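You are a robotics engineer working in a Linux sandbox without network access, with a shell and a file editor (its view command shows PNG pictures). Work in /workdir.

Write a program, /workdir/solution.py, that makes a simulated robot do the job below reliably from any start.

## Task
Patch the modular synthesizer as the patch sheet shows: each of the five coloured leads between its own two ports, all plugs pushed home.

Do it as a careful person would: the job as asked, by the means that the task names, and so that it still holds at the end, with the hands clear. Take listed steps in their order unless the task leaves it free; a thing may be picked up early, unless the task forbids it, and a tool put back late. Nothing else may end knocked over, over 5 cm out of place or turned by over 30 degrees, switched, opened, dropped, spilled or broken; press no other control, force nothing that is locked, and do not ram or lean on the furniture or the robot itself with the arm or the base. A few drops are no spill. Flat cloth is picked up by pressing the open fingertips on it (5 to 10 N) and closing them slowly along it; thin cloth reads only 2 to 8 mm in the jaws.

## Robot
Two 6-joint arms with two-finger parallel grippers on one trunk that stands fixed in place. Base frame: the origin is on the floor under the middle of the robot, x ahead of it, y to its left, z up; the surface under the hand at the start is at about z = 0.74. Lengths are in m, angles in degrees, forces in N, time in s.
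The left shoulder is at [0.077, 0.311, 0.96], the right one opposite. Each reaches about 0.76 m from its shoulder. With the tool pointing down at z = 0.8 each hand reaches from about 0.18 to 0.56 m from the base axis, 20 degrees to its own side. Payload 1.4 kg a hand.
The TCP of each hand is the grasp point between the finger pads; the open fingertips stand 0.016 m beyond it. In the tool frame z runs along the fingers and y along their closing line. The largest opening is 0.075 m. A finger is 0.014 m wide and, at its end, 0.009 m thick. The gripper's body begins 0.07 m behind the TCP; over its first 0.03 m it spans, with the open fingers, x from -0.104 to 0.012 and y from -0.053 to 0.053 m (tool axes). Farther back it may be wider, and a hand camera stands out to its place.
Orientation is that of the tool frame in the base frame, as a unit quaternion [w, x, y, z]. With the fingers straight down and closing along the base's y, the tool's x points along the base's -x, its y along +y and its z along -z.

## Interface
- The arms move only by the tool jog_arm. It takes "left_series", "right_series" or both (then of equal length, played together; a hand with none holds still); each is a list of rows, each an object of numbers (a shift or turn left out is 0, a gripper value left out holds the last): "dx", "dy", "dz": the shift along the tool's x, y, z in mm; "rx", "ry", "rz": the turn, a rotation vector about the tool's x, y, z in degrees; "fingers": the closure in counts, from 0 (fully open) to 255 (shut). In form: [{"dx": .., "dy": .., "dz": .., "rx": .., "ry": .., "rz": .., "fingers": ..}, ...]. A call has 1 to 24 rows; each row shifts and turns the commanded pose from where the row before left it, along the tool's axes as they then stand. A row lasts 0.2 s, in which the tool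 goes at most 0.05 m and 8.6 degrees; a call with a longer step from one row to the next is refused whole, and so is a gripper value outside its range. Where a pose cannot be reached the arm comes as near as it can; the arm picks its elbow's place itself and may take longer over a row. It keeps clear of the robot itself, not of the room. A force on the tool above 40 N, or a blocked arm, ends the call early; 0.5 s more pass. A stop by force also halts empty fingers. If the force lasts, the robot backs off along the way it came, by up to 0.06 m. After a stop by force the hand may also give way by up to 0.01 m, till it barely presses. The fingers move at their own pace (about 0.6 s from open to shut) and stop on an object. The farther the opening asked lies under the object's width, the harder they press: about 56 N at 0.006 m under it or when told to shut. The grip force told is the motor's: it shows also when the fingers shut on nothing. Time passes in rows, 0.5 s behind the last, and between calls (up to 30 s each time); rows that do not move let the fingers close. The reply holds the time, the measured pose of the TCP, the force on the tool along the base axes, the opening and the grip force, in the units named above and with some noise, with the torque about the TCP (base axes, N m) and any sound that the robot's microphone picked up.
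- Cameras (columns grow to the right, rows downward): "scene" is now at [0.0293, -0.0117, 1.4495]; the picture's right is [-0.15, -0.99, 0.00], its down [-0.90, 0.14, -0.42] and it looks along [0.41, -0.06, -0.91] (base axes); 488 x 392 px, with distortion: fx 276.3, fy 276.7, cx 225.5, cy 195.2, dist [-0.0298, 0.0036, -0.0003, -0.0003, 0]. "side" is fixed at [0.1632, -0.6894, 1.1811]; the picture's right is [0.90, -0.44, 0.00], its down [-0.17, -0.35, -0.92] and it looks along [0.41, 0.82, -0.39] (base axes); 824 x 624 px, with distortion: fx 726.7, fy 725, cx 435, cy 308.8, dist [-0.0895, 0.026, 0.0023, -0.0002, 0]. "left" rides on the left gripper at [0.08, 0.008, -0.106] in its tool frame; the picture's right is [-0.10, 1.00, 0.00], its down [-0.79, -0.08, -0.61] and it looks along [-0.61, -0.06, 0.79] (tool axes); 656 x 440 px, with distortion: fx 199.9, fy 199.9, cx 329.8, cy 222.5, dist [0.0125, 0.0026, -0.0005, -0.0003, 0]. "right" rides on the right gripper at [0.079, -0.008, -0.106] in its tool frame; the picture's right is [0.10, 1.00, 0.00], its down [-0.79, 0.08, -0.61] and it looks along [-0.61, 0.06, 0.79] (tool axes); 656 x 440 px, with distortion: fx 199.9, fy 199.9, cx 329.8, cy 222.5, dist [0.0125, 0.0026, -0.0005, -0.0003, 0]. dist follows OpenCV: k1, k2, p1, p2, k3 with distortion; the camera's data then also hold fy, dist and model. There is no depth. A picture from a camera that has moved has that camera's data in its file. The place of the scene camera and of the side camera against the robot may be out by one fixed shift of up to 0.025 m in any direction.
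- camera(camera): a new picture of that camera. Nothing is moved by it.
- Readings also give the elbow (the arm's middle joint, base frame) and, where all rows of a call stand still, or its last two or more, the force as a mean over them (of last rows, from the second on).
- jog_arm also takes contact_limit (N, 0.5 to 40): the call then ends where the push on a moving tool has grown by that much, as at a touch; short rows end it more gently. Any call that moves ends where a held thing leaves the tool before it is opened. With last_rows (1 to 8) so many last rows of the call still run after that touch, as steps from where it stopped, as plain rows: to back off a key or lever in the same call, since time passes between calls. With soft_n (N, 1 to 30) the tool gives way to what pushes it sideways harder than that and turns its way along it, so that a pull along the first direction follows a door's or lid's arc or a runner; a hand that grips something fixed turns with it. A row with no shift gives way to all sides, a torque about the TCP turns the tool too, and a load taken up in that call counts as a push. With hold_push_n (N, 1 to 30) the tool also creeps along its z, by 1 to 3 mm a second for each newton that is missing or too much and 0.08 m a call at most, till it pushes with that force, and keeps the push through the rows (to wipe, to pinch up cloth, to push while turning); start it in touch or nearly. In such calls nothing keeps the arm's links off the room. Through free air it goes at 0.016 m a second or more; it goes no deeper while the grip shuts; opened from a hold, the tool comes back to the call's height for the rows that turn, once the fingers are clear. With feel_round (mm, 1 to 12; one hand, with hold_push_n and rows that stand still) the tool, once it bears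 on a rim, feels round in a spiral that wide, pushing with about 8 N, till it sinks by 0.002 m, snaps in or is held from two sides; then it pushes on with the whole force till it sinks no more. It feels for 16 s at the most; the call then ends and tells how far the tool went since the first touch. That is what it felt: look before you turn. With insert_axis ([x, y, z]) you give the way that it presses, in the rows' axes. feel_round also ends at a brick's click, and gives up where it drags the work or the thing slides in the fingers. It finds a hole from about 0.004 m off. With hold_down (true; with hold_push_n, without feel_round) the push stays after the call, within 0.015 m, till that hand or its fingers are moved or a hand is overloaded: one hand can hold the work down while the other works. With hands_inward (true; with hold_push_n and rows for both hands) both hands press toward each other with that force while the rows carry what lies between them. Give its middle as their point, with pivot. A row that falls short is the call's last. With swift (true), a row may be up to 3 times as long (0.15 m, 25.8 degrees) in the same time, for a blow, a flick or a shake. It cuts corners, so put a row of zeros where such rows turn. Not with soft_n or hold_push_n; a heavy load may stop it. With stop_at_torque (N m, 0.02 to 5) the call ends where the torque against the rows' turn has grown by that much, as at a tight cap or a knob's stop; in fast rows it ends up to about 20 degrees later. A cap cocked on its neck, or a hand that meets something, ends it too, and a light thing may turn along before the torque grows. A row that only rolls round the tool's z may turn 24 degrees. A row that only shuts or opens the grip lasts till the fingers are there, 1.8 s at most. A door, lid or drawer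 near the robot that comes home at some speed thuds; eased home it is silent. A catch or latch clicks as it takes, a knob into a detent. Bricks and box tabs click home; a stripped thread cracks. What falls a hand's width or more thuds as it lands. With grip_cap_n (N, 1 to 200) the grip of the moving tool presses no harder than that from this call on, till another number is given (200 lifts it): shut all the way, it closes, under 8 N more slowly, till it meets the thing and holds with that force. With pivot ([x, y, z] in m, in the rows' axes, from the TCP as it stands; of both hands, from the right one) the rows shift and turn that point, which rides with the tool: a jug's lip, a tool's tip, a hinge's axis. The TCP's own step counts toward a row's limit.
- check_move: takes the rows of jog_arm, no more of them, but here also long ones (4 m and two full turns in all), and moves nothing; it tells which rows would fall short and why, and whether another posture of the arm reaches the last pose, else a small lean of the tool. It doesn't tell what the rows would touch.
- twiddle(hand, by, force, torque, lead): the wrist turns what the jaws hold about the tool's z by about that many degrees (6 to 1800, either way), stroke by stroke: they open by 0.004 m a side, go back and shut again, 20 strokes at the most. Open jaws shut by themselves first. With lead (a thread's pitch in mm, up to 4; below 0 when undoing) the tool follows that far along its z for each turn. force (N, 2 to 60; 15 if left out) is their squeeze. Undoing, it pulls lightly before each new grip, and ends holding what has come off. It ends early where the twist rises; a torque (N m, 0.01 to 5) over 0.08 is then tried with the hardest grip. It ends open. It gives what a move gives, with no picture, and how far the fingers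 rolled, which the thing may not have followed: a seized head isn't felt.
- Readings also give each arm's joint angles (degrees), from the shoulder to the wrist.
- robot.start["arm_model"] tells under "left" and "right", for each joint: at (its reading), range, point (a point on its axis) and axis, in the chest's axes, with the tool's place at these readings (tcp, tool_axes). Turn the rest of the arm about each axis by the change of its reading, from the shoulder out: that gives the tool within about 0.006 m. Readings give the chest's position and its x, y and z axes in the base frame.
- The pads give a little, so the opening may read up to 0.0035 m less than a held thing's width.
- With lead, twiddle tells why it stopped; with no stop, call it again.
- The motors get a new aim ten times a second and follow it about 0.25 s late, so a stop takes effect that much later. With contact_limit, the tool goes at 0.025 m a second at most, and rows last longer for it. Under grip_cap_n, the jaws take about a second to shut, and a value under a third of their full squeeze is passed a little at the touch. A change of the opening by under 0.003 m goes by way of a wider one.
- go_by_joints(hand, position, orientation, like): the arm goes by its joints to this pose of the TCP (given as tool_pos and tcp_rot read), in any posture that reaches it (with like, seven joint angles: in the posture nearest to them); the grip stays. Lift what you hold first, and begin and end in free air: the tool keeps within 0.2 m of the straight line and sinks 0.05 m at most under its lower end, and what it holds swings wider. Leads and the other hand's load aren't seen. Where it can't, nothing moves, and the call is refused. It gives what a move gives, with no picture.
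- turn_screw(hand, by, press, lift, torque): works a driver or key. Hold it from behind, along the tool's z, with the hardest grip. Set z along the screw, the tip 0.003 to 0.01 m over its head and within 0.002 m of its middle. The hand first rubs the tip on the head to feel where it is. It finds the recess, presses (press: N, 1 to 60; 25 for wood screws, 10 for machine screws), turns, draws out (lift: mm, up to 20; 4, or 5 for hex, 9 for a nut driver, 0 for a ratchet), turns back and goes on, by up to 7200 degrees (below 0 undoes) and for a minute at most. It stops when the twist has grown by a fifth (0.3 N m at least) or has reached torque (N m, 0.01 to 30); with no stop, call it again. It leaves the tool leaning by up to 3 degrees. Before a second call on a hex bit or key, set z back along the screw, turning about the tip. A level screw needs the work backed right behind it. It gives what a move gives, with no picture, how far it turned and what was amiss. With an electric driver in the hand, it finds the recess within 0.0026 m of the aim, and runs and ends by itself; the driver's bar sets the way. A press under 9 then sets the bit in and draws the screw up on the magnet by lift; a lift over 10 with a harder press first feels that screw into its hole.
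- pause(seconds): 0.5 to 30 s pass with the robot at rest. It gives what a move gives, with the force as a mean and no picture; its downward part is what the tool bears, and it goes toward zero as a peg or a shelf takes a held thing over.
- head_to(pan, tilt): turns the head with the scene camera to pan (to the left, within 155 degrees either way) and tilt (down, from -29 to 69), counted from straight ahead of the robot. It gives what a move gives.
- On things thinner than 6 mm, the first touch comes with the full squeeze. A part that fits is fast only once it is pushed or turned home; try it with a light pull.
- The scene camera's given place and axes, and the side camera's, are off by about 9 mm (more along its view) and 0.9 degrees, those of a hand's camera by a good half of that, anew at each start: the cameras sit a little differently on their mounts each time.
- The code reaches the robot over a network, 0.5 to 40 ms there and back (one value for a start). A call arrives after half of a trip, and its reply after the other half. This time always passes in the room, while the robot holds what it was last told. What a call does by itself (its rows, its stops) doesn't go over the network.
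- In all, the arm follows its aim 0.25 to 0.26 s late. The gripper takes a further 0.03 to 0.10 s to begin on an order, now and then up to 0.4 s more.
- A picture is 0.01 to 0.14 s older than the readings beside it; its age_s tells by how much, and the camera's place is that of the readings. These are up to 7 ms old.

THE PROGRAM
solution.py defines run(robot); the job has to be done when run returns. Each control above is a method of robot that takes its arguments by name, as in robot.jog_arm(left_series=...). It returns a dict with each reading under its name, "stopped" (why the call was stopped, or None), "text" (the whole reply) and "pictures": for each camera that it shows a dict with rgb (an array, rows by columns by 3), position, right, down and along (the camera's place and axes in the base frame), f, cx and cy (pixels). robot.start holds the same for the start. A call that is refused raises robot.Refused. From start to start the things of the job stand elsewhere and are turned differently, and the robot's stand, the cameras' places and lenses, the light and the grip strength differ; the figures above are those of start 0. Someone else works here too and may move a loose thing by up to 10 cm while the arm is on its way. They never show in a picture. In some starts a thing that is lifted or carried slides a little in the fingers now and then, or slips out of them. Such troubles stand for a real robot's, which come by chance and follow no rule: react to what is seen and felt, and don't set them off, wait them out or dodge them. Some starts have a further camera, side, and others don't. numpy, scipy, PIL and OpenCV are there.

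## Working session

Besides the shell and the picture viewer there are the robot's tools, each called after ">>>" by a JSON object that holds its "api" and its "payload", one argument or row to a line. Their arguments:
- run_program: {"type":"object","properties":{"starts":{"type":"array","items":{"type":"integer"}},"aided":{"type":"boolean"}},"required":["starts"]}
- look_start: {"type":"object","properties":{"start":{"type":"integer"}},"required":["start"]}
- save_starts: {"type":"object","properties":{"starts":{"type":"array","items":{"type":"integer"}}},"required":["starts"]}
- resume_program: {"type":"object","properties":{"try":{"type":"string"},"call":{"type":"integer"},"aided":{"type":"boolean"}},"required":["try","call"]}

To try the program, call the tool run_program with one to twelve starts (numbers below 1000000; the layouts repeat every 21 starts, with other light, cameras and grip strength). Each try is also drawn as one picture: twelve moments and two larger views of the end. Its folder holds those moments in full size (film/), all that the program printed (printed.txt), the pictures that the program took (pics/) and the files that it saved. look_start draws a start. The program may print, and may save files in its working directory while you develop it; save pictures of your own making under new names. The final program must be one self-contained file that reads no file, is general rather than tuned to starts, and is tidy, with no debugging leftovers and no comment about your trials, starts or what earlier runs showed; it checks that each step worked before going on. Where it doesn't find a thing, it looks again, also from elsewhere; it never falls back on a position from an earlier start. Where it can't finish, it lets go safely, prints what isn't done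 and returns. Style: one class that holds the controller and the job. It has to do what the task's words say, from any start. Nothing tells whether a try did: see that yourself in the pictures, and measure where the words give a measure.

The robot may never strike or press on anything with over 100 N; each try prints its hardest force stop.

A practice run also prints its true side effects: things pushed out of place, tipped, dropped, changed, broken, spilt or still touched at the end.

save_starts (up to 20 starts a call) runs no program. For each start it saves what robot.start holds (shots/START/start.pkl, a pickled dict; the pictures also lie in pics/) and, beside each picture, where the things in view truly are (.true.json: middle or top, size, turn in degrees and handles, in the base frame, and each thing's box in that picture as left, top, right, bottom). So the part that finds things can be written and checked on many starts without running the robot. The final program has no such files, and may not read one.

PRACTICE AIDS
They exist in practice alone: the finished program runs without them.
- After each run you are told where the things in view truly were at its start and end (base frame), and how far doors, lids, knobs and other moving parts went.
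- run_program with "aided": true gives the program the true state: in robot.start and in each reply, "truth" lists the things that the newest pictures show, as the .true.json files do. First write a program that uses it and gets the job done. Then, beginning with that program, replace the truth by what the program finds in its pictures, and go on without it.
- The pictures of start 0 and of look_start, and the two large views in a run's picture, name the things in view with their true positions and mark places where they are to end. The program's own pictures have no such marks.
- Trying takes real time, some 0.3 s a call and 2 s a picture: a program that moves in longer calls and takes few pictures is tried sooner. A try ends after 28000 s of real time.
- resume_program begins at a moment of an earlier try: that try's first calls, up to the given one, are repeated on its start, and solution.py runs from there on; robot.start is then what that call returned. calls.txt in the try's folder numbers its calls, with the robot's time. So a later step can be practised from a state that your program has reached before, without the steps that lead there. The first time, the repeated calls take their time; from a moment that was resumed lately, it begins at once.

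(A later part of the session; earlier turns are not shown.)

View /workdir/v/a.png

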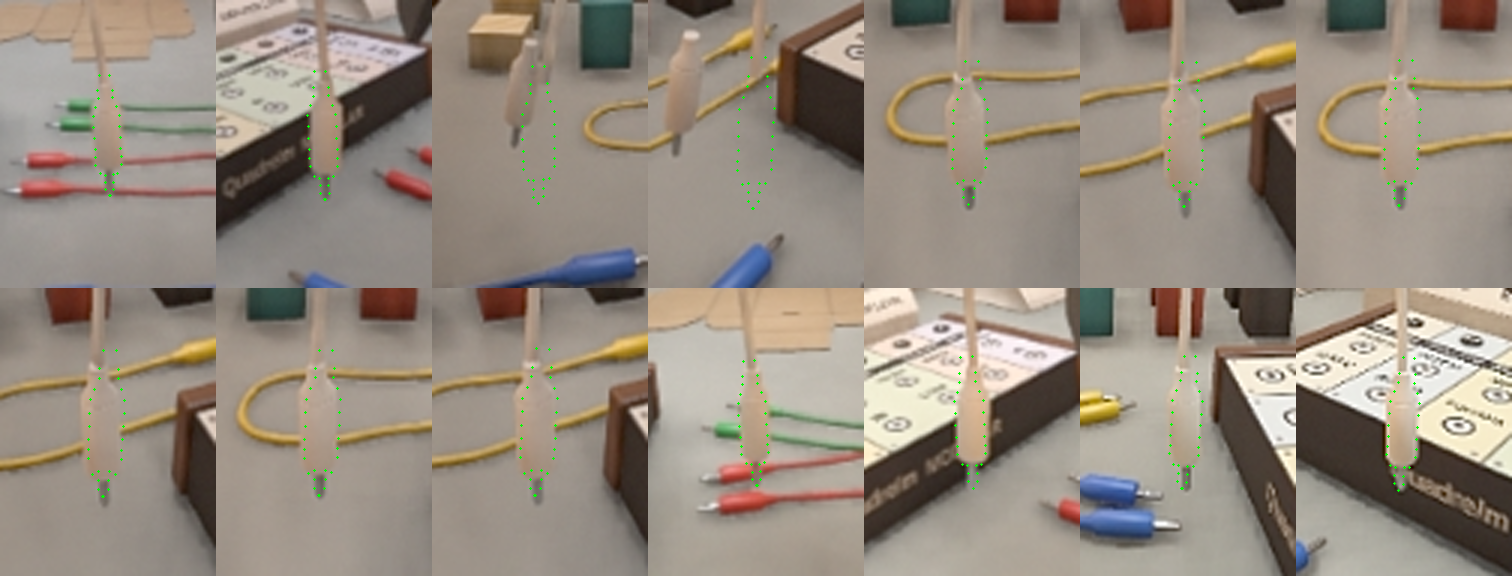

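```bash
cd /workdir && ls && wc -l src/* tools/* && cat src/a_head.py
```

```text
__pycache__
e1.py
e2.py
e3.py
e4.py
e5.py
e6.py
e7.py
e8.py
e9.py
lg.sh
mk.sh
pics
runs
shots
solution.py
src
start0
tools
v
  250 src/a_head.py
   86 src/b_panel.py
  154 src/c_motion.py
   70 src/d_calib.py
   39 src/e_look.py
  114 src/f_plug.py
  155 src/g_fetch.py
  101 src/h_insert.py
   29 tools/arm.py
   20 tools/cam.py
   57 tools/dev.py
   22 tools/dev2.py
   72 tools/devhead.py
   38 tools/kin.py
   14 tools/mont.py
   37 tools/off.py
   45 tools/pan0.py
   13 tools/z3.py
   14 tools/zoom.py
 1330 total
"""Patches the modular synthesizer with two arms."""
from itertools import combinations, product
from types import SimpleNamespace

import cv2
import numpy as np
from scipy.optimize import least_squares
from scipy.spatial.transform import Rotation

X, Y, Z = np.eye(3)
HANDS = ("left", "right")
OTHER = {"left": "right", "right": "left"}
SIDE = {"left": 1, "right": -1}

TABLE_Z = 0.74
PANEL_Z = 0.7895

# The panel's ports from left to right, back row first, and the patch sheet's list.
PORT_NAMES = (
    "SEQUENCER PITCH", "OSCILLATOR PITCH", "WOBBLE SINE", "FILTER CUTOFF",
    "FILTER HIGH", "ENVELOPE GATE", "AMPLIFIER LEVEL",
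    "SEQUENCER GATE", "OSCILLATOR RAMP", "WOBBLE SQUARE", "FILTER IN",
    "FILTER LOW", "ENVELOPE OUT", "AMPLIFIER IN")
PORTS = {name: np.array([(-0.008, -0.052)[i // 7], 0.048 * (3 - i % 7), 0.0])
         for i, name in enumerate(PORT_NAMES)}
PATCH = {
    "red": ("SEQUENCER PITCH", "OSCILLATOR PITCH"),
    "green": ("WOBBLE SINE", "FILTER CUTOFF"),
    "yellow": ("OSCILLATOR RAMP", "FILTER IN"),
    "white": ("ENVELOPE OUT", "AMPLIFIER LEVEL"),
    "blue": ("FILTER LOW", "AMPLIFIER IN"),
}
KNOBS = [np.array([0.050, 0.048 * (3 - i), 0.0]) for i in range(7)]
# A lead's hue, how far it may be off, and its least strength of colour.
DYES = {"red": (32, 22, 0.35), "yellow": (82, 22, 0.7), "green": (157, 36, 0.3), "blue": (248, 32, 0.3)}

# A plug's own z runs from its middle toward its pin. Its outline, in mm: place along z, distance
# from the axis, how far the edge faces along z, weight, and whether it has the lead's colour.
PIN_TIP, RIM, PLUG_RADIUS = 0.0255, 0.0125, 0.0055
OUTLINE = np.array([(z, side * r, facing, weight, dyed) for side in (-1, 1) for z, r, facing, weight, dyed in (
    *[(z, 5.5, 0, 1, 1) for z in (-12, -7, -2, 3, 7, 10.5)], (-16, 4.25, -0.64, 2, 1),
    (-20, 3, 0, 1, 1), (-23.5, 3, 0, 1, 1), (-30, 2.1, 0, 0.7, 1), (12.5, 3.7, 1, 2.5, 1),
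    *[(z, 1.75, 0, 0.6, 0) for z in (15.5, 19, 22.5)], (25.4, 0.1, 1, 0.4, 0))])
OUTLINE_SHARES = OUTLINE[:, 3] / OUTLINE[:, 3].sum()
FINGER = ((0.008, 0.017), (-0.008, 0.017), (-0.07, -0.04), (0.01, -0.04))
FINGERTIPS = np.array([[0.0065, -0.0393, 0.016], [0.0065, 0.0393, 0.016]])

# What is estimated from the pictures: the synthesizer's x, y and turn, and for each arm its
# joints' fixed errors, their play, and the error of its camera's mount.
SYNTH = slice(0, 3)
OFFSET = {"left": slice(3, 9), "right": slice(21, 27)}
PLAY = {"left": slice(9, 15), "right": slice(27, 33)}
MOUNT = {"left": slice(15, 21), "right": slice(33, 39)}
SYNTH_SPREAD = np.array([0.02, 0.02, 0.04])
PLAY_SPREAD = np.radians([0.2, 0.2, 0.2, 0.3, 0.3, 0.3])
ARM_SPREAD = np.r_[np.radians([1.5, 1.5, 1.5, 3, 3, 3]), PLAY_SPREAD, [0.006] * 3, [0.007] * 3]

FRICTION_LAG = np.radians([0.2, 0.4, 0.4, 0.4, 0.25, 0.3])
JOINT_STIFFNESS = np.array([80, 80, 80, 20, 10, 10])
OPEN, WIDE, AJAR, LOOSE, SHUT = 0, 40, 150, 187, 255
LIGHT_PUSH = 2.8
PLUG_WIDTHS = (0.0075, 0.0125)

# Where the middle of an upright plug belongs in the tool's axes, and the tool's lean for that.
SEAT, SLANT = np.array([0.0035, 0.0, 0.013]), 60

# Stances (x, y, z, yaw, pitch) of the left hand; the right hand's are their mirror images.
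PARK = (0.32, 0.30, 0.98, -10, 15)
OVERVIEWS = ((0.33, 0.15, 0.97, 0, 0), (0.40, 0.26, 0.97, 0, 5), (0.28, 0.12, 0.92, -20, -10))
LIFT_LYING = (0.40, 0.0, 1.19, -35, 75)
LIFT_UPRIGHT = ((0.35, 0.04, 0.90, -52, 50), (0.34, 0.07, 1.0, -55, 28), (0.34, 0.07, 1.08, -55, 10))
HAND_DOWN = ((0.42, 0.06, 1.17, -10, 60), (0.46, 0.12, 1.14, 20, 40), (0.46, 0.11, 1.05, 35, 18))
STAND_BACK = ((0.44, 0.19, 1.06, 15, 25), (0.34, 0.19, 0.97, -30, 40))
SPREAD_TAKER = ((0.39, 0.08, 0.87, -62, 57), (0.38, 0.11, 0.89, -60, 58), (0.38, 0.115, 0.89, -55, 60))
SPREAD_HOLDER = ((0.39, 0.05, 1.04, -55, 25), (0.39, 0.09, 0.98, -58, 42), (0.38, 0.115, 0.89, -55, 60))
INSPECT = (0.39, 0.085, 0.89, -42, 60)
SURVEY = ((0.40, 0.17, 0.98, -10, 10), (0.36, 0.16, 0.90, -45, 55), (0.44, 0.15, 0.88, 5, 30))

TEXEL = 0.00025
TEXTURE_HALF = (0.095, 0.19)


def turn(axis, degrees):
    return Rotation.from_rotvec(np.radians(degrees) * axis).as_matrix()


def frame(position, axes=np.eye(3)):
    pose = np.eye(4)
    pose[:3, :3], pose[:3, 3] = axes, position
    return pose


def carry(pose, points):
    return np.asarray(points) @ pose[:3, :3].T + pose[:3, 3]


def nudge(pose, twist):
    """Shifts a pose and turns it about its own origin; the twist is in base axes."""
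    return frame(pose[:3, 3] + twist[:3],
                 Rotation.from_rotvec(twist[3:]).as_matrix() @ pose[:3, :3])


def twist_between(start, end):
    return np.r_[end[:3, 3] - start[:3, 3],
                 Rotation.from_matrix(end[:3, :3] @ start[:3, :3].T).as_rotvec()]


def tool_pose(stance):
    """A stance is x, y, z, yaw, pitch: fingers down, then leaning by pitch toward the bearing yaw."""
    return frame(stance[:3], turn(Z, stance[3]) @ turn(Y, 180 - stance[4]))


def stance_of(pose):
    yaw = bearing(np.cross(pose[:3, 1], Z))
    return np.r_[pose[:3, 3], yaw, np.degrees(np.arctan2(pose[:3, 2] @ heading(yaw), -pose[2, 2]))]


def sided(hand, stances):
    """Stances are written for the left hand and mirrored for the right."""
    return np.array(stances, float) * [1, SIDE[hand], 1, SIDE[hand], 1]


def heading(degrees):
    return turn(Z, degrees) @ X


def bearing(vector):
    return np.degrees(np.arctan2(vector[1], vector[0]))


def unit(vector):
    return vector / np.linalg.norm(vector, axis=-1, keepdims=True)


def blur(image, sigma):
    return cv2.GaussianBlur(image, (0, 0), sigma)


def make_view(picture):
    """A picture without distortion, with its lens and its camera's pose."""
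    lens = np.array([[picture["f"], 0, picture["cx"]],
                     [0, picture.get("fy", picture["f"]), picture["cy"]], [0, 0, 1]])
    rgb = np.asarray(picture["rgb"], np.float32) / 255
    maps = cv2.initUndistortRectifyMap(lens, np.array(picture.get("dist", [0.0] * 5), float),
                                       None, lens, rgb.shape[1::-1], cv2.CV_32FC1)
    rgb = cv2.remap(rgb, *maps, cv2.INTER_CUBIC, borderMode=cv2.BORDER_REPLICATE).clip(0, 1)
    axes = np.array([picture["right"], picture["down"], picture["along"]]).T
    return SimpleNamespace(rgb=rgb, grey=rgb.mean(axis=2), clear=np.ones(rgb.shape[:2], np.float32), lens=lens,
                           pose=frame(picture["position"], Rotation.from_matrix(axes).as_matrix()))


def project(view, points, pose=None):
    pose = view.pose if pose is None else pose
    local = (np.asarray(points) - pose[:3, 3]) @ pose[:3, :3] @ view.lens.T
    return local[..., :2] / np.maximum(local[..., 2:], 1e-3)


def sample(image, pixels):
    """Reads an image between its pixels; what lies outside it reads as zero."""
    flat = pixels.reshape(-1, 2).astype(np.float32)
    padded = np.resize(flat, (-(-len(flat) // 512), 512, 2))
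    values = cv2.remap(image, padded, None, cv2.INTER_LINEAR)
    return values.reshape(-1, *image.shape[2:])[:len(flat)].reshape(pixels.shape[:-1] + image.shape[2:])


def grid(xs, ys, z):
    return np.stack(np.broadcast_arrays(xs[:, None], ys[None, :], z), axis=-1)


def peak(scores):
    """The place (column, row) and height of a score map's best value."""
    row, column = np.unravel_index(scores.argmax(), scores.shape)
    place = np.array([column, row], float)
    for k, line, at in ((0, scores[row], column), (1, scores[:, column], row)):
        if 0 < at < len(line) - 1:
            a, b, c = line[at - 1:at + 2]
            place[k] += 0.5 * (a - c) / min(a - 2 * b + c, -1e-9)
    return place, scores[row, column]


def plug_pose(middle, axis, up=Z):
    """A plug's pose; its x lies as near to the direction up as it can."""
    across = unit(np.cross(axis, up))
    return frame(middle, np.column_stack([np.cross(across, axis), across, axis]))


def held_as(pose):
    """A plug in a hand: its pose and its pin's tip in the tool's axes, and the pitch that sets it upright."""
    return SimpleNamespace(pose=pose, tip=carry(pose, PIN_TIP * Z), slant=np.degrees(np.arctan2(pose[0, 2], pose[2, 2])))


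def tint(view, colour, lying=False):
    """For each pixel, from 0 to 1, how well it fits a lead's colour; only a lying plug is well lit."""
    light = view.rgb / view.table
    red, green, blue = np.log(light + 0.1).transpose(2, 0, 1)
    a, b = 0.87 * (red - green), (red + green) / 2 - blue
    strength, shade = np.hypot(a, b), light.mean(axis=2)
    if colour == "white":
        most, darkest = (0.3, 1.0) if lying else (0.5, 0.25)
        fit = ((most - strength) / 0.15).clip(0, 1) * ((shade - darkest) / 0.35).clip(0, 1)
    else:
        hue, width, least = DYES[colour]
        off = (np.degrees(np.arctan2(b, a)) - hue + 180) % 360 - 180
        fit = (2.2 * (1 - abs(off) / width)).clip(0, 1) * ((strength - least) / 0.2).clip(0, 1)
    return fit if lying else np.maximum(fit, (2.5 * (0.4 - shade)).clip(0, 0.6))


def edge_colours(view):
    """The picture in a form in which a step of shade or of colour counts alike in light and shadow."""
    light = np.log(view.rgb / view.table + 0.4).astype(np.float32)
    shade = light.mean(axis=2, keepdims=True)
    return 2 * light - shade


def outline(view, middles, axes):
    """Where the outlines of such plugs show, and the outward direction there."""
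    middles, axes = middles[..., None, :], axes[..., None, :]
    sight = unit(view.pose[:3, 3] - middles)
    across = unit(np.cross(axes, sight))
    along, out, facing = OUTLINE[:, :1] / 1000, OUTLINE[:, 1:2] / 1000, OUTLINE[:, 2:3]
    bulge = (along == RIM) * np.sqrt(np.maximum(PLUG_RADIUS ** 2 - out ** 2, 0))
    deep = -np.sign((sight * axes).sum(-1, keepdims=True)) * np.cross(across, axes)
    points = middles + along * axes + out * across + bulge * deep
    pixels = project(view, points)
    tangent = project(view, points + 0.001 * (np.sqrt(1 - facing ** 2) * axes - facing * np.sign(out) * across))
    normals = unit(tangent - pixels + 1e-9)[..., ::-1] * (1, -1)
    outward = project(view, points + 0.001 * (np.sign(out) * (facing < 1) * across + facing * axes)) - pixels
    return pixels, normals * np.sign((normals * outward).sum(-1, keepdims=True))


def draw_panel():
    """The panel in grey, from above: rows run along its x, columns along its y."""
    xs, ys = (np.arange(-half, half, TEXEL) for half in TEXTURE_HALF)
    x, y = xs[:, None], ys[None, :]
    texture = np.full((len(xs), len(ys)), 0.7, np.float32)
    for line in (0.12, 0.072, 0.024, -0.072, -0.12):
        texture[:, abs(ys - line) < 0.0005] = 0.25
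    texture[abs(xs - 0.026) < 0.0058] = 0.25
    for name, (px, py, _) in PORTS.items():
        width = min(0.0033 * len(name.split()[1]), 0.0175)
        texture[(abs(x - px - 0.0165) < 0.0036) & (abs(y - py) < width)] = 0.48
        radius = np.hypot(x - px, y - py)
        for reach, shade in ((0.0087, 0.15), (0.0068, 0.75), (0.0021, 0.1)):
            texture[radius < reach] = shade
    for px, py, _ in KNOBS:
        texture[np.hypot(x - px - 0.002, y - py) < 0.008] = 0.15
    texture[:, abs(ys) > 0.168] = 0.28
    texture[xs < -0.0745] = 0.13
    texture[xs > 0.0745] = 0.5
    return blur(texture, 1.5)
```

```bash
cd /workdir && cat src/b_panel.py src/c_motion.py
```

```text
class Setback(Exception):
    """A step did not work; the job goes on from how things then stand."""


class Patcher:
    def find_synth(self, view):
        """The panel's pose and the match's quality, from a wide view."""
        step = 0.0025
        template = cv2.resize(blur(self.texture, 5), None, fx=TEXEL / step, fy=TEXEL / step,
                              interpolation=cv2.INTER_AREA)
        template = template - blur(template, 5)
        xs, ys = np.arange(-0.25, 0.25, step), np.arange(-0.5, 0.5, step)
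        best = (-1, None)
        for yaw in range(-45, 46, 2):
            plane = frame([0.55, 0, PANEL_Z], turn(Z, yaw))
            flat = sample(view.grey, project(view, carry(plane, grid(xs, ys, 0.0))))
            place, score = peak(cv2.matchTemplate(flat - blur(flat, 5), template, cv2.TM_CCOEFF_NORMED))
            if score > best[0]:
                middle = place[::-1] * step + (xs[0], ys[0]) + TEXTURE_HALF
                best = (score, plane @ frame([*middle, 0]))
        return best[1], best[0]

    def render_panel(self, view, pose):
        """How the panel would look from a camera at this pose."""
        local = np.linalg.inv(pose) @ self.synth
        to_panel = np.array([[0, TEXEL, -TEXTURE_HALF[0]], [TEXEL, 0, -TEXTURE_HALF[1]], [0, 0, 1]])
        finer = np.array([[3, 0, 1], [0, 5, 2], [0, 0, 1]])
        height, width = view.grey.shape
        image = cv2.warpPerspective(self.texture, finer @ view.lens @ local[:3, [0, 1, 3]] @ to_panel,
                                    (3 * width, 5 * height), borderValue=0.3)
        return blur(cv2.resize(image, (width, height), interpolation=cv2.INTER_AREA), 0.7)

    def match_marks(self, view, pose, reach):
        """Finds rings and knobs near where they are expected: points, pixels, scores."""
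        expected = self.render_panel(view, pose)
        limit = np.array(view.grey.shape[::-1])
        corners = np.array([[x, y, 0] for x in (-0.014, 0.016) for y in (-0.015, 0.015)])
        points, pixels, scores = [], [], []
        steep = unit(pose[:3, 3] - self.synth[:3, 3])[2] > 0.5
        for mark in list(PORTS.values()) + KNOBS * int(steep):
            point = carry(self.synth, mark)
            box = project(view, carry(self.synth, mark + corners), pose)
            low, high = np.floor(box.min(0) - 2).astype(int), np.ceil(box.max(0) + 3).astype(int)
            if (low < 0).any() or (high > limit).any() or (high - low).min() < 6:
                continue
            first, last = np.maximum(low - reach, 0), np.minimum(high + reach, limit)
            place, score = peak(cv2.matchTemplate(
                view.grey[first[1]:last[1], first[0]:last[0]],
                expected[low[1]:high[1], low[0]:high[0]], cv2.TM_CCOEFF_NORMED))
            if score > 0.5:
                points.append(point)
                pixels.append(project(view, point, pose) + place + first - low)
                scores.append(score)
        return np.array(points), np.array(pixels), np.array(scores)

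    def register(self, view, reach=24):
        """The marks of the panel (its own axes) that agree on one camera pose, and their pixels."""
        pose = view.pose
        spread = np.r_[[0.012] * 3, [0.05] * 3]
        for reach, slack in ((reach, 2.5), (7, 1.2), (3, 0.7)):
            points, pixels, scores = self.match_marks(view, pose, reach)
            if len(points) < 4:
                return None
            now = project(view, points, pose)
            slopes = np.stack([(project(view, points, nudge(pose, 1e-3 * d)) - now) * 1e3
                               for d in np.diag(spread)], axis=-1)
            triples = np.array(list(combinations(range(len(points)), 3)))
            a, b = slopes[triples].reshape(-1, 6, 6), (pixels - now)[triples].reshape(-1, 6, 1)
            a_t = a.transpose(0, 2, 1)
            guesses = np.linalg.solve(a_t @ a + 0.3 * np.eye(6), a_t @ b)[..., 0]
            misses = np.linalg.norm(np.einsum("nij,gj->gni", slopes, guesses) - (pixels - now), axis=-1)
            votes = np.maximum(1 - (misses / (1.5 * slack)) ** 2, 0) @ scores - 0.05 * (guesses ** 2).sum(1)
            good = misses[votes.argmax()] < 1.5 * slack
            offset = twist_between(view.pose, pose) / spread

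            def residuals(x):
                miss = project(view, points[good], nudge(pose, x * spread)) - pixels[good]
                return np.r_[(miss * scores[good, None] ** 2).ravel(), 0.15 * (x + offset)]
            pose = nudge(pose, spread * least_squares(residuals, np.zeros(6), loss="soft_l1", f_scale=0.3).x)
        good = np.linalg.norm(project(view, points, pose) - pixels, axis=1) < 0.8
        if good.sum() < 5:
            return None
        return SimpleNamespace(points=carry(np.linalg.inv(self.synth), points[good]), pixels=pixels[good],
                               scores=scores[good], pose=pose)

    def __init__(self, robot):
        self.robot = robot
        self.texture = draw_panel()
        self.state = np.zeros(39)
        self.doubt = np.diag(np.r_[SYNTH_SPREAD, ARM_SPREAD, ARM_SPREAD] ** 2)
        self.sounds = []
        self.table = {}
        self.seated = {}
        self.arms = {}
        for hand in HANDS:
            model = robot.start["arm_model"][hand]
            chest = np.array(robot.start["chest position"])
            used = [0, 1, 3, 4, 5, 6]
            self.arms[hand] = SimpleNamespace(
                held=None, joints=np.radians(model["at"])[used],
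                zero=np.radians(model["at"])[used], limits=np.radians(model["range"])[used],
                points=np.array(model["point"])[used] + chest, axes=unit(np.array(model["axis"])[used]),
                tool=frame(np.array(model["tcp"]) + chest,
                           Rotation.from_matrix(np.array(model["tool_axes"]).T).as_matrix()))
        self.take_readings(robot.start)
        for hand, arm in self.arms.items():
            arm.command, arm.stance = arm.read, stance_of(arm.read)
            arm.mount = np.linalg.inv(arm.read) @ make_view(robot.start["pictures"][hand]).pose

    def forward(self, hand, joints):
        """The tool's pose at these joint angles, and its twist per joint."""
        arm = self.arms[hand]
        turns = Rotation.from_rotvec(arm.axes * (joints - arm.zero)[:, None]).as_matrix()
        moved, points, axes = np.eye(4), [], []
        for point, axis, rotation in zip(arm.points, arm.axes, turns):
            points.append(carry(moved, point))
            axes.append(moved[:3, :3] @ axis)
            moved = moved @ frame(point - rotation @ point, rotation)
        pose = moved @ arm.tool
        return pose, np.vstack([np.cross(axes, pose[:3, 3] - points).T, np.transpose(axes)])

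    def inverse(self, hand, pose, joints, error=0.0):
        """Joint angles that come nearest to a pose, and by how much they miss it."""
        arm = self.arms[hand]
        weights = np.r_[1, 1, 1, 0.2, 0.2, 0.2]
        low, high = arm.limits.T + error + np.radians([[1, 1, 15, 1, 1, 1], [-1] * 6])
        for _ in range(40):
            reached, slopes = self.forward(hand, joints)
            miss = weights * twist_between(reached, pose)
            if np.linalg.norm(miss) < 2e-5:
                break
            slopes = slopes * weights[:, None]
            step = np.linalg.solve(slopes.T @ slopes + 1e-5 * np.eye(6), slopes.T @ miss)
            joints = np.clip(joints + step * min(1, 0.35 / abs(step).max()), low, high)
        return joints, np.linalg.norm(miss)

    def take_readings(self, reply):
        for hand, arm in self.arms.items():
            w, x, y, z = reply[hand + "_tcp_rot"]
            arm.read = frame(reply[hand + "_tool_pos"], Rotation.from_quat([x, y, z, w]).as_matrix())
            told = np.radians(reply[hand + "_joint angles"])[[0, 1, 3, 4, 5, 6]]
            joints = self.inverse(hand, arm.read, told)[0]
            self.forget_play(hand, joints - arm.joints)
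            arm.joints = joints
            arm.width = reply[hand + "_width"]
            arm.force = np.array(reply[hand + "_force"])
        self.sounds += [line for line in reply["text"].splitlines() if line.startswith("heard")]

    def play(self, paths, fingers=None, **options):
        """Sends commanded poses as rows, cutting long steps; tells whether they ran to the end."""
        series = {hand: [] for hand in paths}
        for poses in zip(*paths.values()):
            twists = [twist_between(self.arms[hand].command, pose) for hand, pose in zip(paths, poses)]
            cuts = int(np.linalg.norm(np.reshape(twists, (-1, 2, 3)) / [[0.047], [0.142]], axis=2).max()) + 1
            for hand, twist in zip(paths, twists):
                arm = self.arms[hand]
                for _ in range(cuts):
                    pose = nudge(arm.command, twist / cuts)
                    step = np.linalg.inv(arm.command) @ pose
                    values = np.r_[1000 * step[:3, 3], Rotation.from_matrix(step[:3, :3]).as_rotvec(degrees=True)]
                    row = dict(zip(("dx", "dy", "dz", "rx", "ry", "rz"), map(float, values)))
                    series[hand].append(row if fingers is None else {**row, "fingers": fingers})
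                    arm.command = pose
        for first in range(0, max(map(len, series.values())), 24):
            reply = self.robot.jog_arm(**{hand + "_series": rows[first:first + 24]
                                          for hand, rows in series.items()}, **options)
            self.take_readings(reply)
            done = not reply["stopped"] and "out of reach" not in reply["text"]
            if not done:
                for hand in paths:
                    self.arms[hand].command, self.arms[hand].stance = self.arms[hand].read, stance_of(self.pose(hand))
            self.check_grips()
            if reply["stopped"] or not done and first + 24 < max(map(len, series.values())):
                return False
        return True

    def check_grips(self):
        for hand, arm in self.arms.items():
            if arm.held and not PLUG_WIDTHS[0] < arm.width < PLUG_WIDTHS[1]:
                arm.held = None
                raise Setback(f"the {hand} hand lost its plug")

    def motor_angles(self, hand, pose):
        """The joint readings at which the tool truly has this pose."""
        arm = self.arms[hand]
        error = self.state[OFFSET[hand]] + self.state[PLAY[hand]]
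        return self.inverse(hand, pose, arm.joints + error, error)[0] - error

    def move(self, pace=1.0, fingers=None, **routes):
        """Takes the hands together through their stances (x, y, z, yaw, pitch)."""
        corners = np.array([np.vstack([self.arms[hand].stance, route]) for hand, route in routes.items()])
        paths = {hand: [] for hand in routes}
        for start, end in zip(corners.swapaxes(0, 1), corners.swapaxes(0, 1)[1:]):
            span = end - start
            rows = max(np.linalg.norm(span[:, :3], axis=1).max() / 0.04,
                       np.linalg.norm(span[:, 3:], axis=1).max() / 7.5)
            for share in np.linspace(0, 1, int(rows / pace) + 2)[1:]:
                for hand, stance in zip(routes, start + share * span):
                    paths[hand].append(self.forward(hand, self.motor_angles(hand, tool_pose(stance)))[0])
        for hand, route in zip(routes, corners):
            self.arms[hand].stance = route[-1]
        if not self.play(paths, fingers):
            raise Setback("an arm was stopped on its way")

    def settle(self, hand, within=0.0015):
        """Brings a hand to rest on its stance against the friction of its joints."""
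        arm = self.arms[hand]
        goal = tool_pose(arm.stance)
        for _ in range(4):
            miss = twist_between(self.pose(hand), goal)
            if np.linalg.norm(miss[:3]) < within:
                break
            slopes = self.forward(hand, arm.joints)[1] * np.r_[1, 1, 1, 0.1, 0.1, 0.1][:, None]
            needed = np.linalg.solve(slopes.T @ slopes + 1e-3 * np.eye(6), slopes.T @ np.r_[miss[:3], 0.1 * miss[3:]])
            lead = self.inverse(hand, arm.command, arm.joints)[0] - arm.joints
            way = np.sign(needed)
            push = np.where(abs(needed) > 0.0007, way * np.maximum(way * lead, 0.6 * FRICTION_LAG), 0.5 * lead)
            self.play({hand: [self.forward(hand, arm.joints + needed + push)[0]]})

    def reaches(self, hand, stance):
        return self.inverse(hand, tool_pose(stance), self.arms[hand].joints)[1] < 0.0005

    def release(self, hand, fingers=AJAR):
        self.arms[hand].held = None
        self.play({hand: [self.arms[hand].command]}, fingers)

    def grasp(self, hand, plug):
        """Shuts the fingers on a plug that has this pose."""
        arm = self.arms[hand]
        local = np.linalg.inv(self.pose(hand)) @ plug
        self.play({hand: [arm.command]}, SHUT)
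        if not PLUG_WIDTHS[0] < arm.width < PLUG_WIDTHS[1]:
            raise Setback(f"the {hand} hand missed the plug")
        arm.held = held_as(plug_pose(local[:3, 3] * (1, 0, 1), unit(local[:3, 2] * (1, 0, 1)), turn(Y, -90) @ local[:3, 2]))

    def wait(self, seconds):
        self.take_readings(self.robot.pause(seconds=seconds))
        self.check_grips()
```

```bash
cd /workdir && cat src/d_calib.py src/e_look.py src/f_plug.py
```

```text
    @property
    def synth(self):
        return frame([*self.state[:2], PANEL_Z], turn(Z, np.degrees(self.state[2])))

    def pose(self, hand):
        """Where the tool truly is, as far as the pictures have shown."""
        return self.forward(hand, self.arms[hand].joints + self.state[OFFSET[hand]] + self.state[PLAY[hand]])[0]

    def mount(self, hand):
        return nudge(self.arms[hand].mount, self.state[MOUNT[hand]])

    def forget_play(self, hand, travel):
        """The farther a joint has turned, the less is known of where it lies in its play."""
        kept = np.ones(len(self.state))
        kept[PLAY[hand]] = np.exp(-abs(travel) / 0.03)
        self.state *= kept
        self.doubt *= np.outer(kept, kept)
        self.doubt[PLAY[hand], PLAY[hand]] += np.diag((1 - kept[PLAY[hand]] ** 2) * PLAY_SPREAD ** 2)

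    def forget_synth(self, pose):
        self.state[SYNTH] = *pose[:2, 3], np.radians(bearing(pose[:3, 0]))
        self.doubt[SYNTH], self.doubt[:, SYNTH] = 0, 0
        self.doubt[SYNTH, SYNTH] = np.diag(SYNTH_SPREAD ** 2)

    def learn(self, misses, parts):
        """A Kalman step on misses (in standard deviations) that depend on these parts of the state."""
        before = self.state.copy()
        for _ in range(3):
            now = misses()
            slopes = np.zeros((len(now), len(before)))
            for k in np.r_[parts]:
                self.state[k] += 1e-5
                slopes[:, k] = (misses() - now) / 1e-5
                self.state[k] -= 1e-5
            gain = np.linalg.solve(slopes @ self.doubt @ slopes.T + np.eye(len(now)), slopes @ self.doubt).T
            self.state = before + gain @ (slopes @ (self.state - before) - now)
        step = self.state - before
        surprise = step @ np.linalg.solve(self.doubt + 1e-14 * np.eye(len(step)), step)
        self.doubt = self.doubt - gain @ slopes @ self.doubt
        self.doubt = (self.doubt + self.doubt.T) / 2
        return surprise

    def learn_from_panel(self, hand, view, marks):
        def misses():
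            pixels = project(view, carry(self.synth, marks.points), self.pose(hand) @ self.mount(hand))
            return ((pixels - marks.pixels) * marks.scores[:, None] ** 2).ravel() / 0.2
        return self.learn(misses, (SYNTH, OFFSET[hand], PLAY[hand], MOUNT[hand]))

    def learn_from_fingertips(self, hand, view, pixels):
        self.learn(lambda: (project(view, FINGERTIPS, self.mount(hand)) - pixels).ravel() / 0.5, (MOUNT[hand],))

    def find_fingertips(self, views):
        """Where the two open fingertips show: they alone are dark in every view."""
        grey = np.max([view.grey / np.median(view.grey) for view in views], axis=0)
        cx, cy = views[0].lens[:2, 2].astype(int)
        top, left, zoom = cy - 70, cx - 100, 4
        grey = cv2.resize(grey[top:cy + 40, left:cx + 100], None, fx=zoom, fy=zoom, interpolation=cv2.INTER_CUBIC)
        dark, light = np.percentile(grey[-30 * zoom:], 15), np.median(grey[:50 * zoom])
        _, labels = cv2.connectedComponents((grey < 0.55 * dark + 0.45 * light).astype(np.uint8))
        tips = []
        for first in (0, 100 * zoom):
            half = labels[:, first:first + 100 * zoom]
            counts = np.bincount(half[-1], minlength=2)
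            rows, columns = np.nonzero(half == 1 + counts[1:].argmax())
            if not len(rows):
                return None
            apex = np.array([first + columns[rows < rows.min() + 2 * zoom].mean(), rows.min()])
            tips.append((apex + 0.5) / zoom - 0.5 + (left, top))
        return np.array(tips)

    def picture(self, camera):
        view = make_view(self.robot.camera(camera=camera)["pictures"][camera])
        view.table = self.table.get(camera)
        return view

    def place_view(self, hand, view, reach=14):
        """Gives a hand's view its true pose, learning from the panel where that shows well."""
        view.pose = self.pose(hand) @ self.mount(hand)
        view.marks = self.register(view, reach) if view.pose[2, 3] > PANEL_Z + 0.028 else None
        if view.marks:
            known = self.state.copy(), self.doubt.copy()
            view.surprise = self.learn_from_panel(hand, view, view.marks)
            if view.surprise > 40:
                (self.state, self.doubt), view.marks = known, None
            view.pose = self.pose(hand) @ self.mount(hand)
        return view

    def look(self, hand):
        return self.place_view(hand, self.picture(hand))

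    def prepare(self):
        """Parks the arms, finds the synthesizer and learns how arms and cameras truly stand."""
        for hand, arm in self.arms.items():
            arm.stance = sided(hand, PARK)
            arm.command = tool_pose(arm.stance)
            x, y, z, w = map(float, Rotation.from_matrix(arm.command[:3, :3]).as_quat())
            self.take_readings(self.robot.go_by_joints(
                hand=hand, position=list(map(float, arm.stance[:3])), orientation=[w, x, y, z]))
        self.robot.head_to(pan=0, tilt=58)
        self.forget_synth(self.find_synth(self.picture("scene"))[0])
        views = {hand: [make_view(self.robot.start["pictures"][hand])] for hand in HANDS}
        for stance in SURVEY:
            self.move(**{hand: sided(hand, stance) for hand in HANDS})
            for hand in HANDS:
                views[hand].append(self.place_view(hand, self.picture(hand), 36))
        for hand in HANDS:
            self.table[hand] = self.table_colour(views[hand][1])
            self.learn_from_fingertips(hand, views[hand][0], self.find_fingertips(views[hand]))

    def seek_plugs(self, view, colour, middles, axes, lying=False):
        """The best separate matches, as (score, middle, axis), among these middles and axes."""
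        gy, gx = np.gradient(blur(edge_colours(view), 0.6), axis=(0, 1))
        field = np.dstack([(gx * gx - gy * gy).sum(2), 2 * (gx * gy).sum(2)])
        field = blur(field / ((gx * gx + gy * gy).sum(2, keepdims=True) + 0.02 ** 2), 0.6)
        dye = tint(view, colour, lying)
        middles = middles[sample(dye, project(view, middles[:, None] + np.outer([0, 0.008], axes.mean(0)))).max(1) > 0.4]
        inner = np.array([-11, -5, 3, 9, -21, -29, -36, 19, 33])[:, None] / 1000
        shares = np.array([1, 1, 1, 1, 0.5, 0.5, 0.5, -0.5, -0.5]) / 5.5
        found = []
        for axis in axes if len(middles) else ():
            fill = sample(dye, project(view, middles[:, None] + inner * axis)) @ shares
            likely = np.nonzero(fill > min(0.3, 0.6 * fill.max()))[0]
            if len(likely):
                pixels, normals = outline(view, middles[likely], axis[None])
                nx, ny = normals[..., 0], normals[..., 1]
                edges = (sample(field, pixels) * np.stack([nx * nx - ny * ny, 2 * nx * ny], -1)).sum(-1)
                scores = edges @ OUTLINE_SHARES * (0.5 + 0.5 * fill[likely])
                found += [(scores[k], middles[likely[k]], axis) for k in np.argsort(-scores)[:80]]
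        best = []
        for match in sorted(found, key=lambda match: -match[0]):
            sight = unit(match[1] - view.pose[:3, 3])
            if all(np.linalg.norm(np.cross(other[1] - match[1], sight)) > 0.011 for other in best):
                best.append(match)
            if len(best) == 5:
                break
        return best

    def trace_edges(self, view, colours, dye, plug, reach):
        """The edge nearest to each point of a plug's outline: place, direction and trust."""
        pixels, normals = outline(view, plug[:3, 3], plug[:3, 2])
        steps = np.arange(-6, 6.1, 0.5)
        lines = pixels[:, None] + steps[:, None] * normals[:, None]
        along = (normals[:, ::-1] * (1, -1) * np.where(OUTLINE[:, 2:3], 0.5, 1.5))[:, None]
        profiles = sum(sample(colours, lines + k * along) for k in (-1, 0, 1)) / 3
        slopes = np.linalg.norm(np.gradient(profiles, 0.5, axis=1), axis=2)
        dyed = np.where(OUTLINE[:, 4:], 0.15 + 0.85 * sample(dye, lines - 1.5 * normals[:, None]), 0.7)
        merits = np.sqrt(slopes) * np.exp(-0.5 * (steps / reach) ** 2) * dyed
        merits[(slopes < np.roll(slopes, 1, 1)) | (slopes < np.roll(slopes, -1, 1)) | (abs(steps) > 5.6)] = 0
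        rows, at = np.arange(len(pixels)), merits.argmax(1).clip(1, len(steps) - 2)
        a, b, c = (slopes[rows, at + k] for k in (-1, 0, 1))
        shift = steps[at] + 0.25 * (a - c) / np.minimum(a - 2 * b + c, -1e-9)
        trust = b / (b + 0.03) * dyed[rows, at] * (merits[rows, at] > 0) * sample(view.clear, pixels)
        return pixels + shift.clip(-6, 6)[:, None] * normals, normals, trust

    def fit_plug(self, views, colour, guess, spread, lying=False):
        """Fits a plug's outline in these views; gives its pose and each view's share of agreeing edges.

        The spread tells how far the guess may be off: along its own x, y and z, and about its x and y.
        """
        images = [(edge_colours(view), tint(view, colour, lying)) for view in views]
        spread, x = np.r_[spread, 1e-9], np.zeros(6 + len(views))

        def posed(x):
            return guess @ nudge(np.eye(4), x[:6] * spread)

        def gaps(x):
            plug = posed(x)
            return np.array([((outline(view, plug[:3, 3], plug[:3, 2])[0] - places) * normals).sum(1) + 0.25 * swell
                             for view, swell, (places, normals, _) in zip(views, x[6:], edges)])
        for reach, slack in ((3, 2), (2, 1.2), (1.5, 0.8), (1, 0.6), (1, 0.6)):
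            edges = [self.trace_edges(view, *image, posed(x), reach) for view, image in zip(views, images)]
            trust = np.array([edge[2] for edge in edges])
            slopes = np.stack([(gaps(x + 0.01 * d) - gaps(x)).ravel() * 100 for d in np.eye(len(x))], axis=1)
            for _ in range(3):
                now = gaps(x)
                agree = trust / (1 + (now / slack) ** 2) ** 2
                weighted = slopes.T * agree.ravel() / 0.3 ** 2
                x -= np.linalg.solve(weighted @ slopes + np.eye(len(x)), weighted @ now.ravel() + x)
        self.debug = (edges, agree)
        return posed(x), agree @ OUTLINE_SHARES

    def refind_plug(self, views, colour, guess, reach, spread, lying=False):
        """Like fit_plug, but first seeks in the first view, as far as reach along the guess's y and z."""
        steps = np.arange(-reach, reach, 0.0005 if reach < 0.01 else 0.001)
        middles = carry(guess, grid(steps, steps, 0.0).reshape(-1, 3)[:, ::-1])
        axes = np.array([guess[:3, :3] @ turn(X, angle) @ Z for angle in (-8, -4, 0, 4, 8)])
        for _, middle, axis in self.seek_plugs(views[0], colour, middles, axes, lying)[:1]:
            return self.fit_plug(views, colour, plug_pose(middle, axis, guess[:3, 0]), spread, lying)
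        return guess, np.zeros(len(views))

    def find_hanging(self, views, colour, guess):
        """A hanging plug on which two views agree, with its share of agreeing edges."""
        steps = np.arange(-0.06, 0.06, 0.0012)
        matches = []
        for view in views:
            sight = heading(bearing(guess - view.pose[:3, 3]))
            sheet = carry(plug_pose(guess, -Z, sight), grid(steps, steps, 0.0).reshape(-1, 3)[:, ::-1])
            middles = np.vstack([sheet + depth * sight for depth in (-0.03, 0, 0.03)])
            axes = np.array([turn(sight, angle) @ -Z for angle in range(-18, 19, 6)])
            matches.append(self.seek_plugs(view, colour, middles, axes))
        eyes = np.array([view.pose[:3, 3] for view in views])
        best = (None, 0)
        for first, second in product(*matches):
            rays = np.array([first[1], second[1]]) - eyes
            ends = eyes + rays * np.linalg.lstsq(rays.T * (1, -1), eyes[1] - eyes[0], rcond=None)[0][:, None]
            if np.linalg.norm(ends[0] - ends[1]) < 0.006 and np.linalg.norm(ends[0] - guess) < 0.1:
                start = plug_pose(ends.mean(axis=0), unit(first[2] + second[2] + Z), X)
                plug, shares = self.fit_plug(views, colour, start, [0.004] * 3 + [0.1] * 2)
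                best = max(best, (plug, shares.min()), key=lambda fit: fit[1])
        return best

    def hide_fingers(self, view, hand):
        """Marks the part of a view that a hand's nearer finger covers."""
        side = np.sign(carry(np.linalg.inv(self.pose(hand)), view.pose[:3, 3])[1])
        corners = carry(self.pose(hand), [(x, side * y, z) for x, z in FINGER for y in (0.005, 0.012)])
        cv2.fillConvexPoly(view.clear, cv2.convexHull(project(view, corners).round().astype(np.int32)), 0)

    def table_colour(self, view):
        spots = sample(view.rgb, project(view, grid(np.arange(0.3, 0.45, 0.01), np.arange(-0.2, 0.2, 0.01), TABLE_Z)))
        spots = spots.reshape(-1, 3)
        shade = spots.mean(axis=1)
        return np.median(spots[shade > 0.6 * np.percentile(shade, 80)], axis=0)
```

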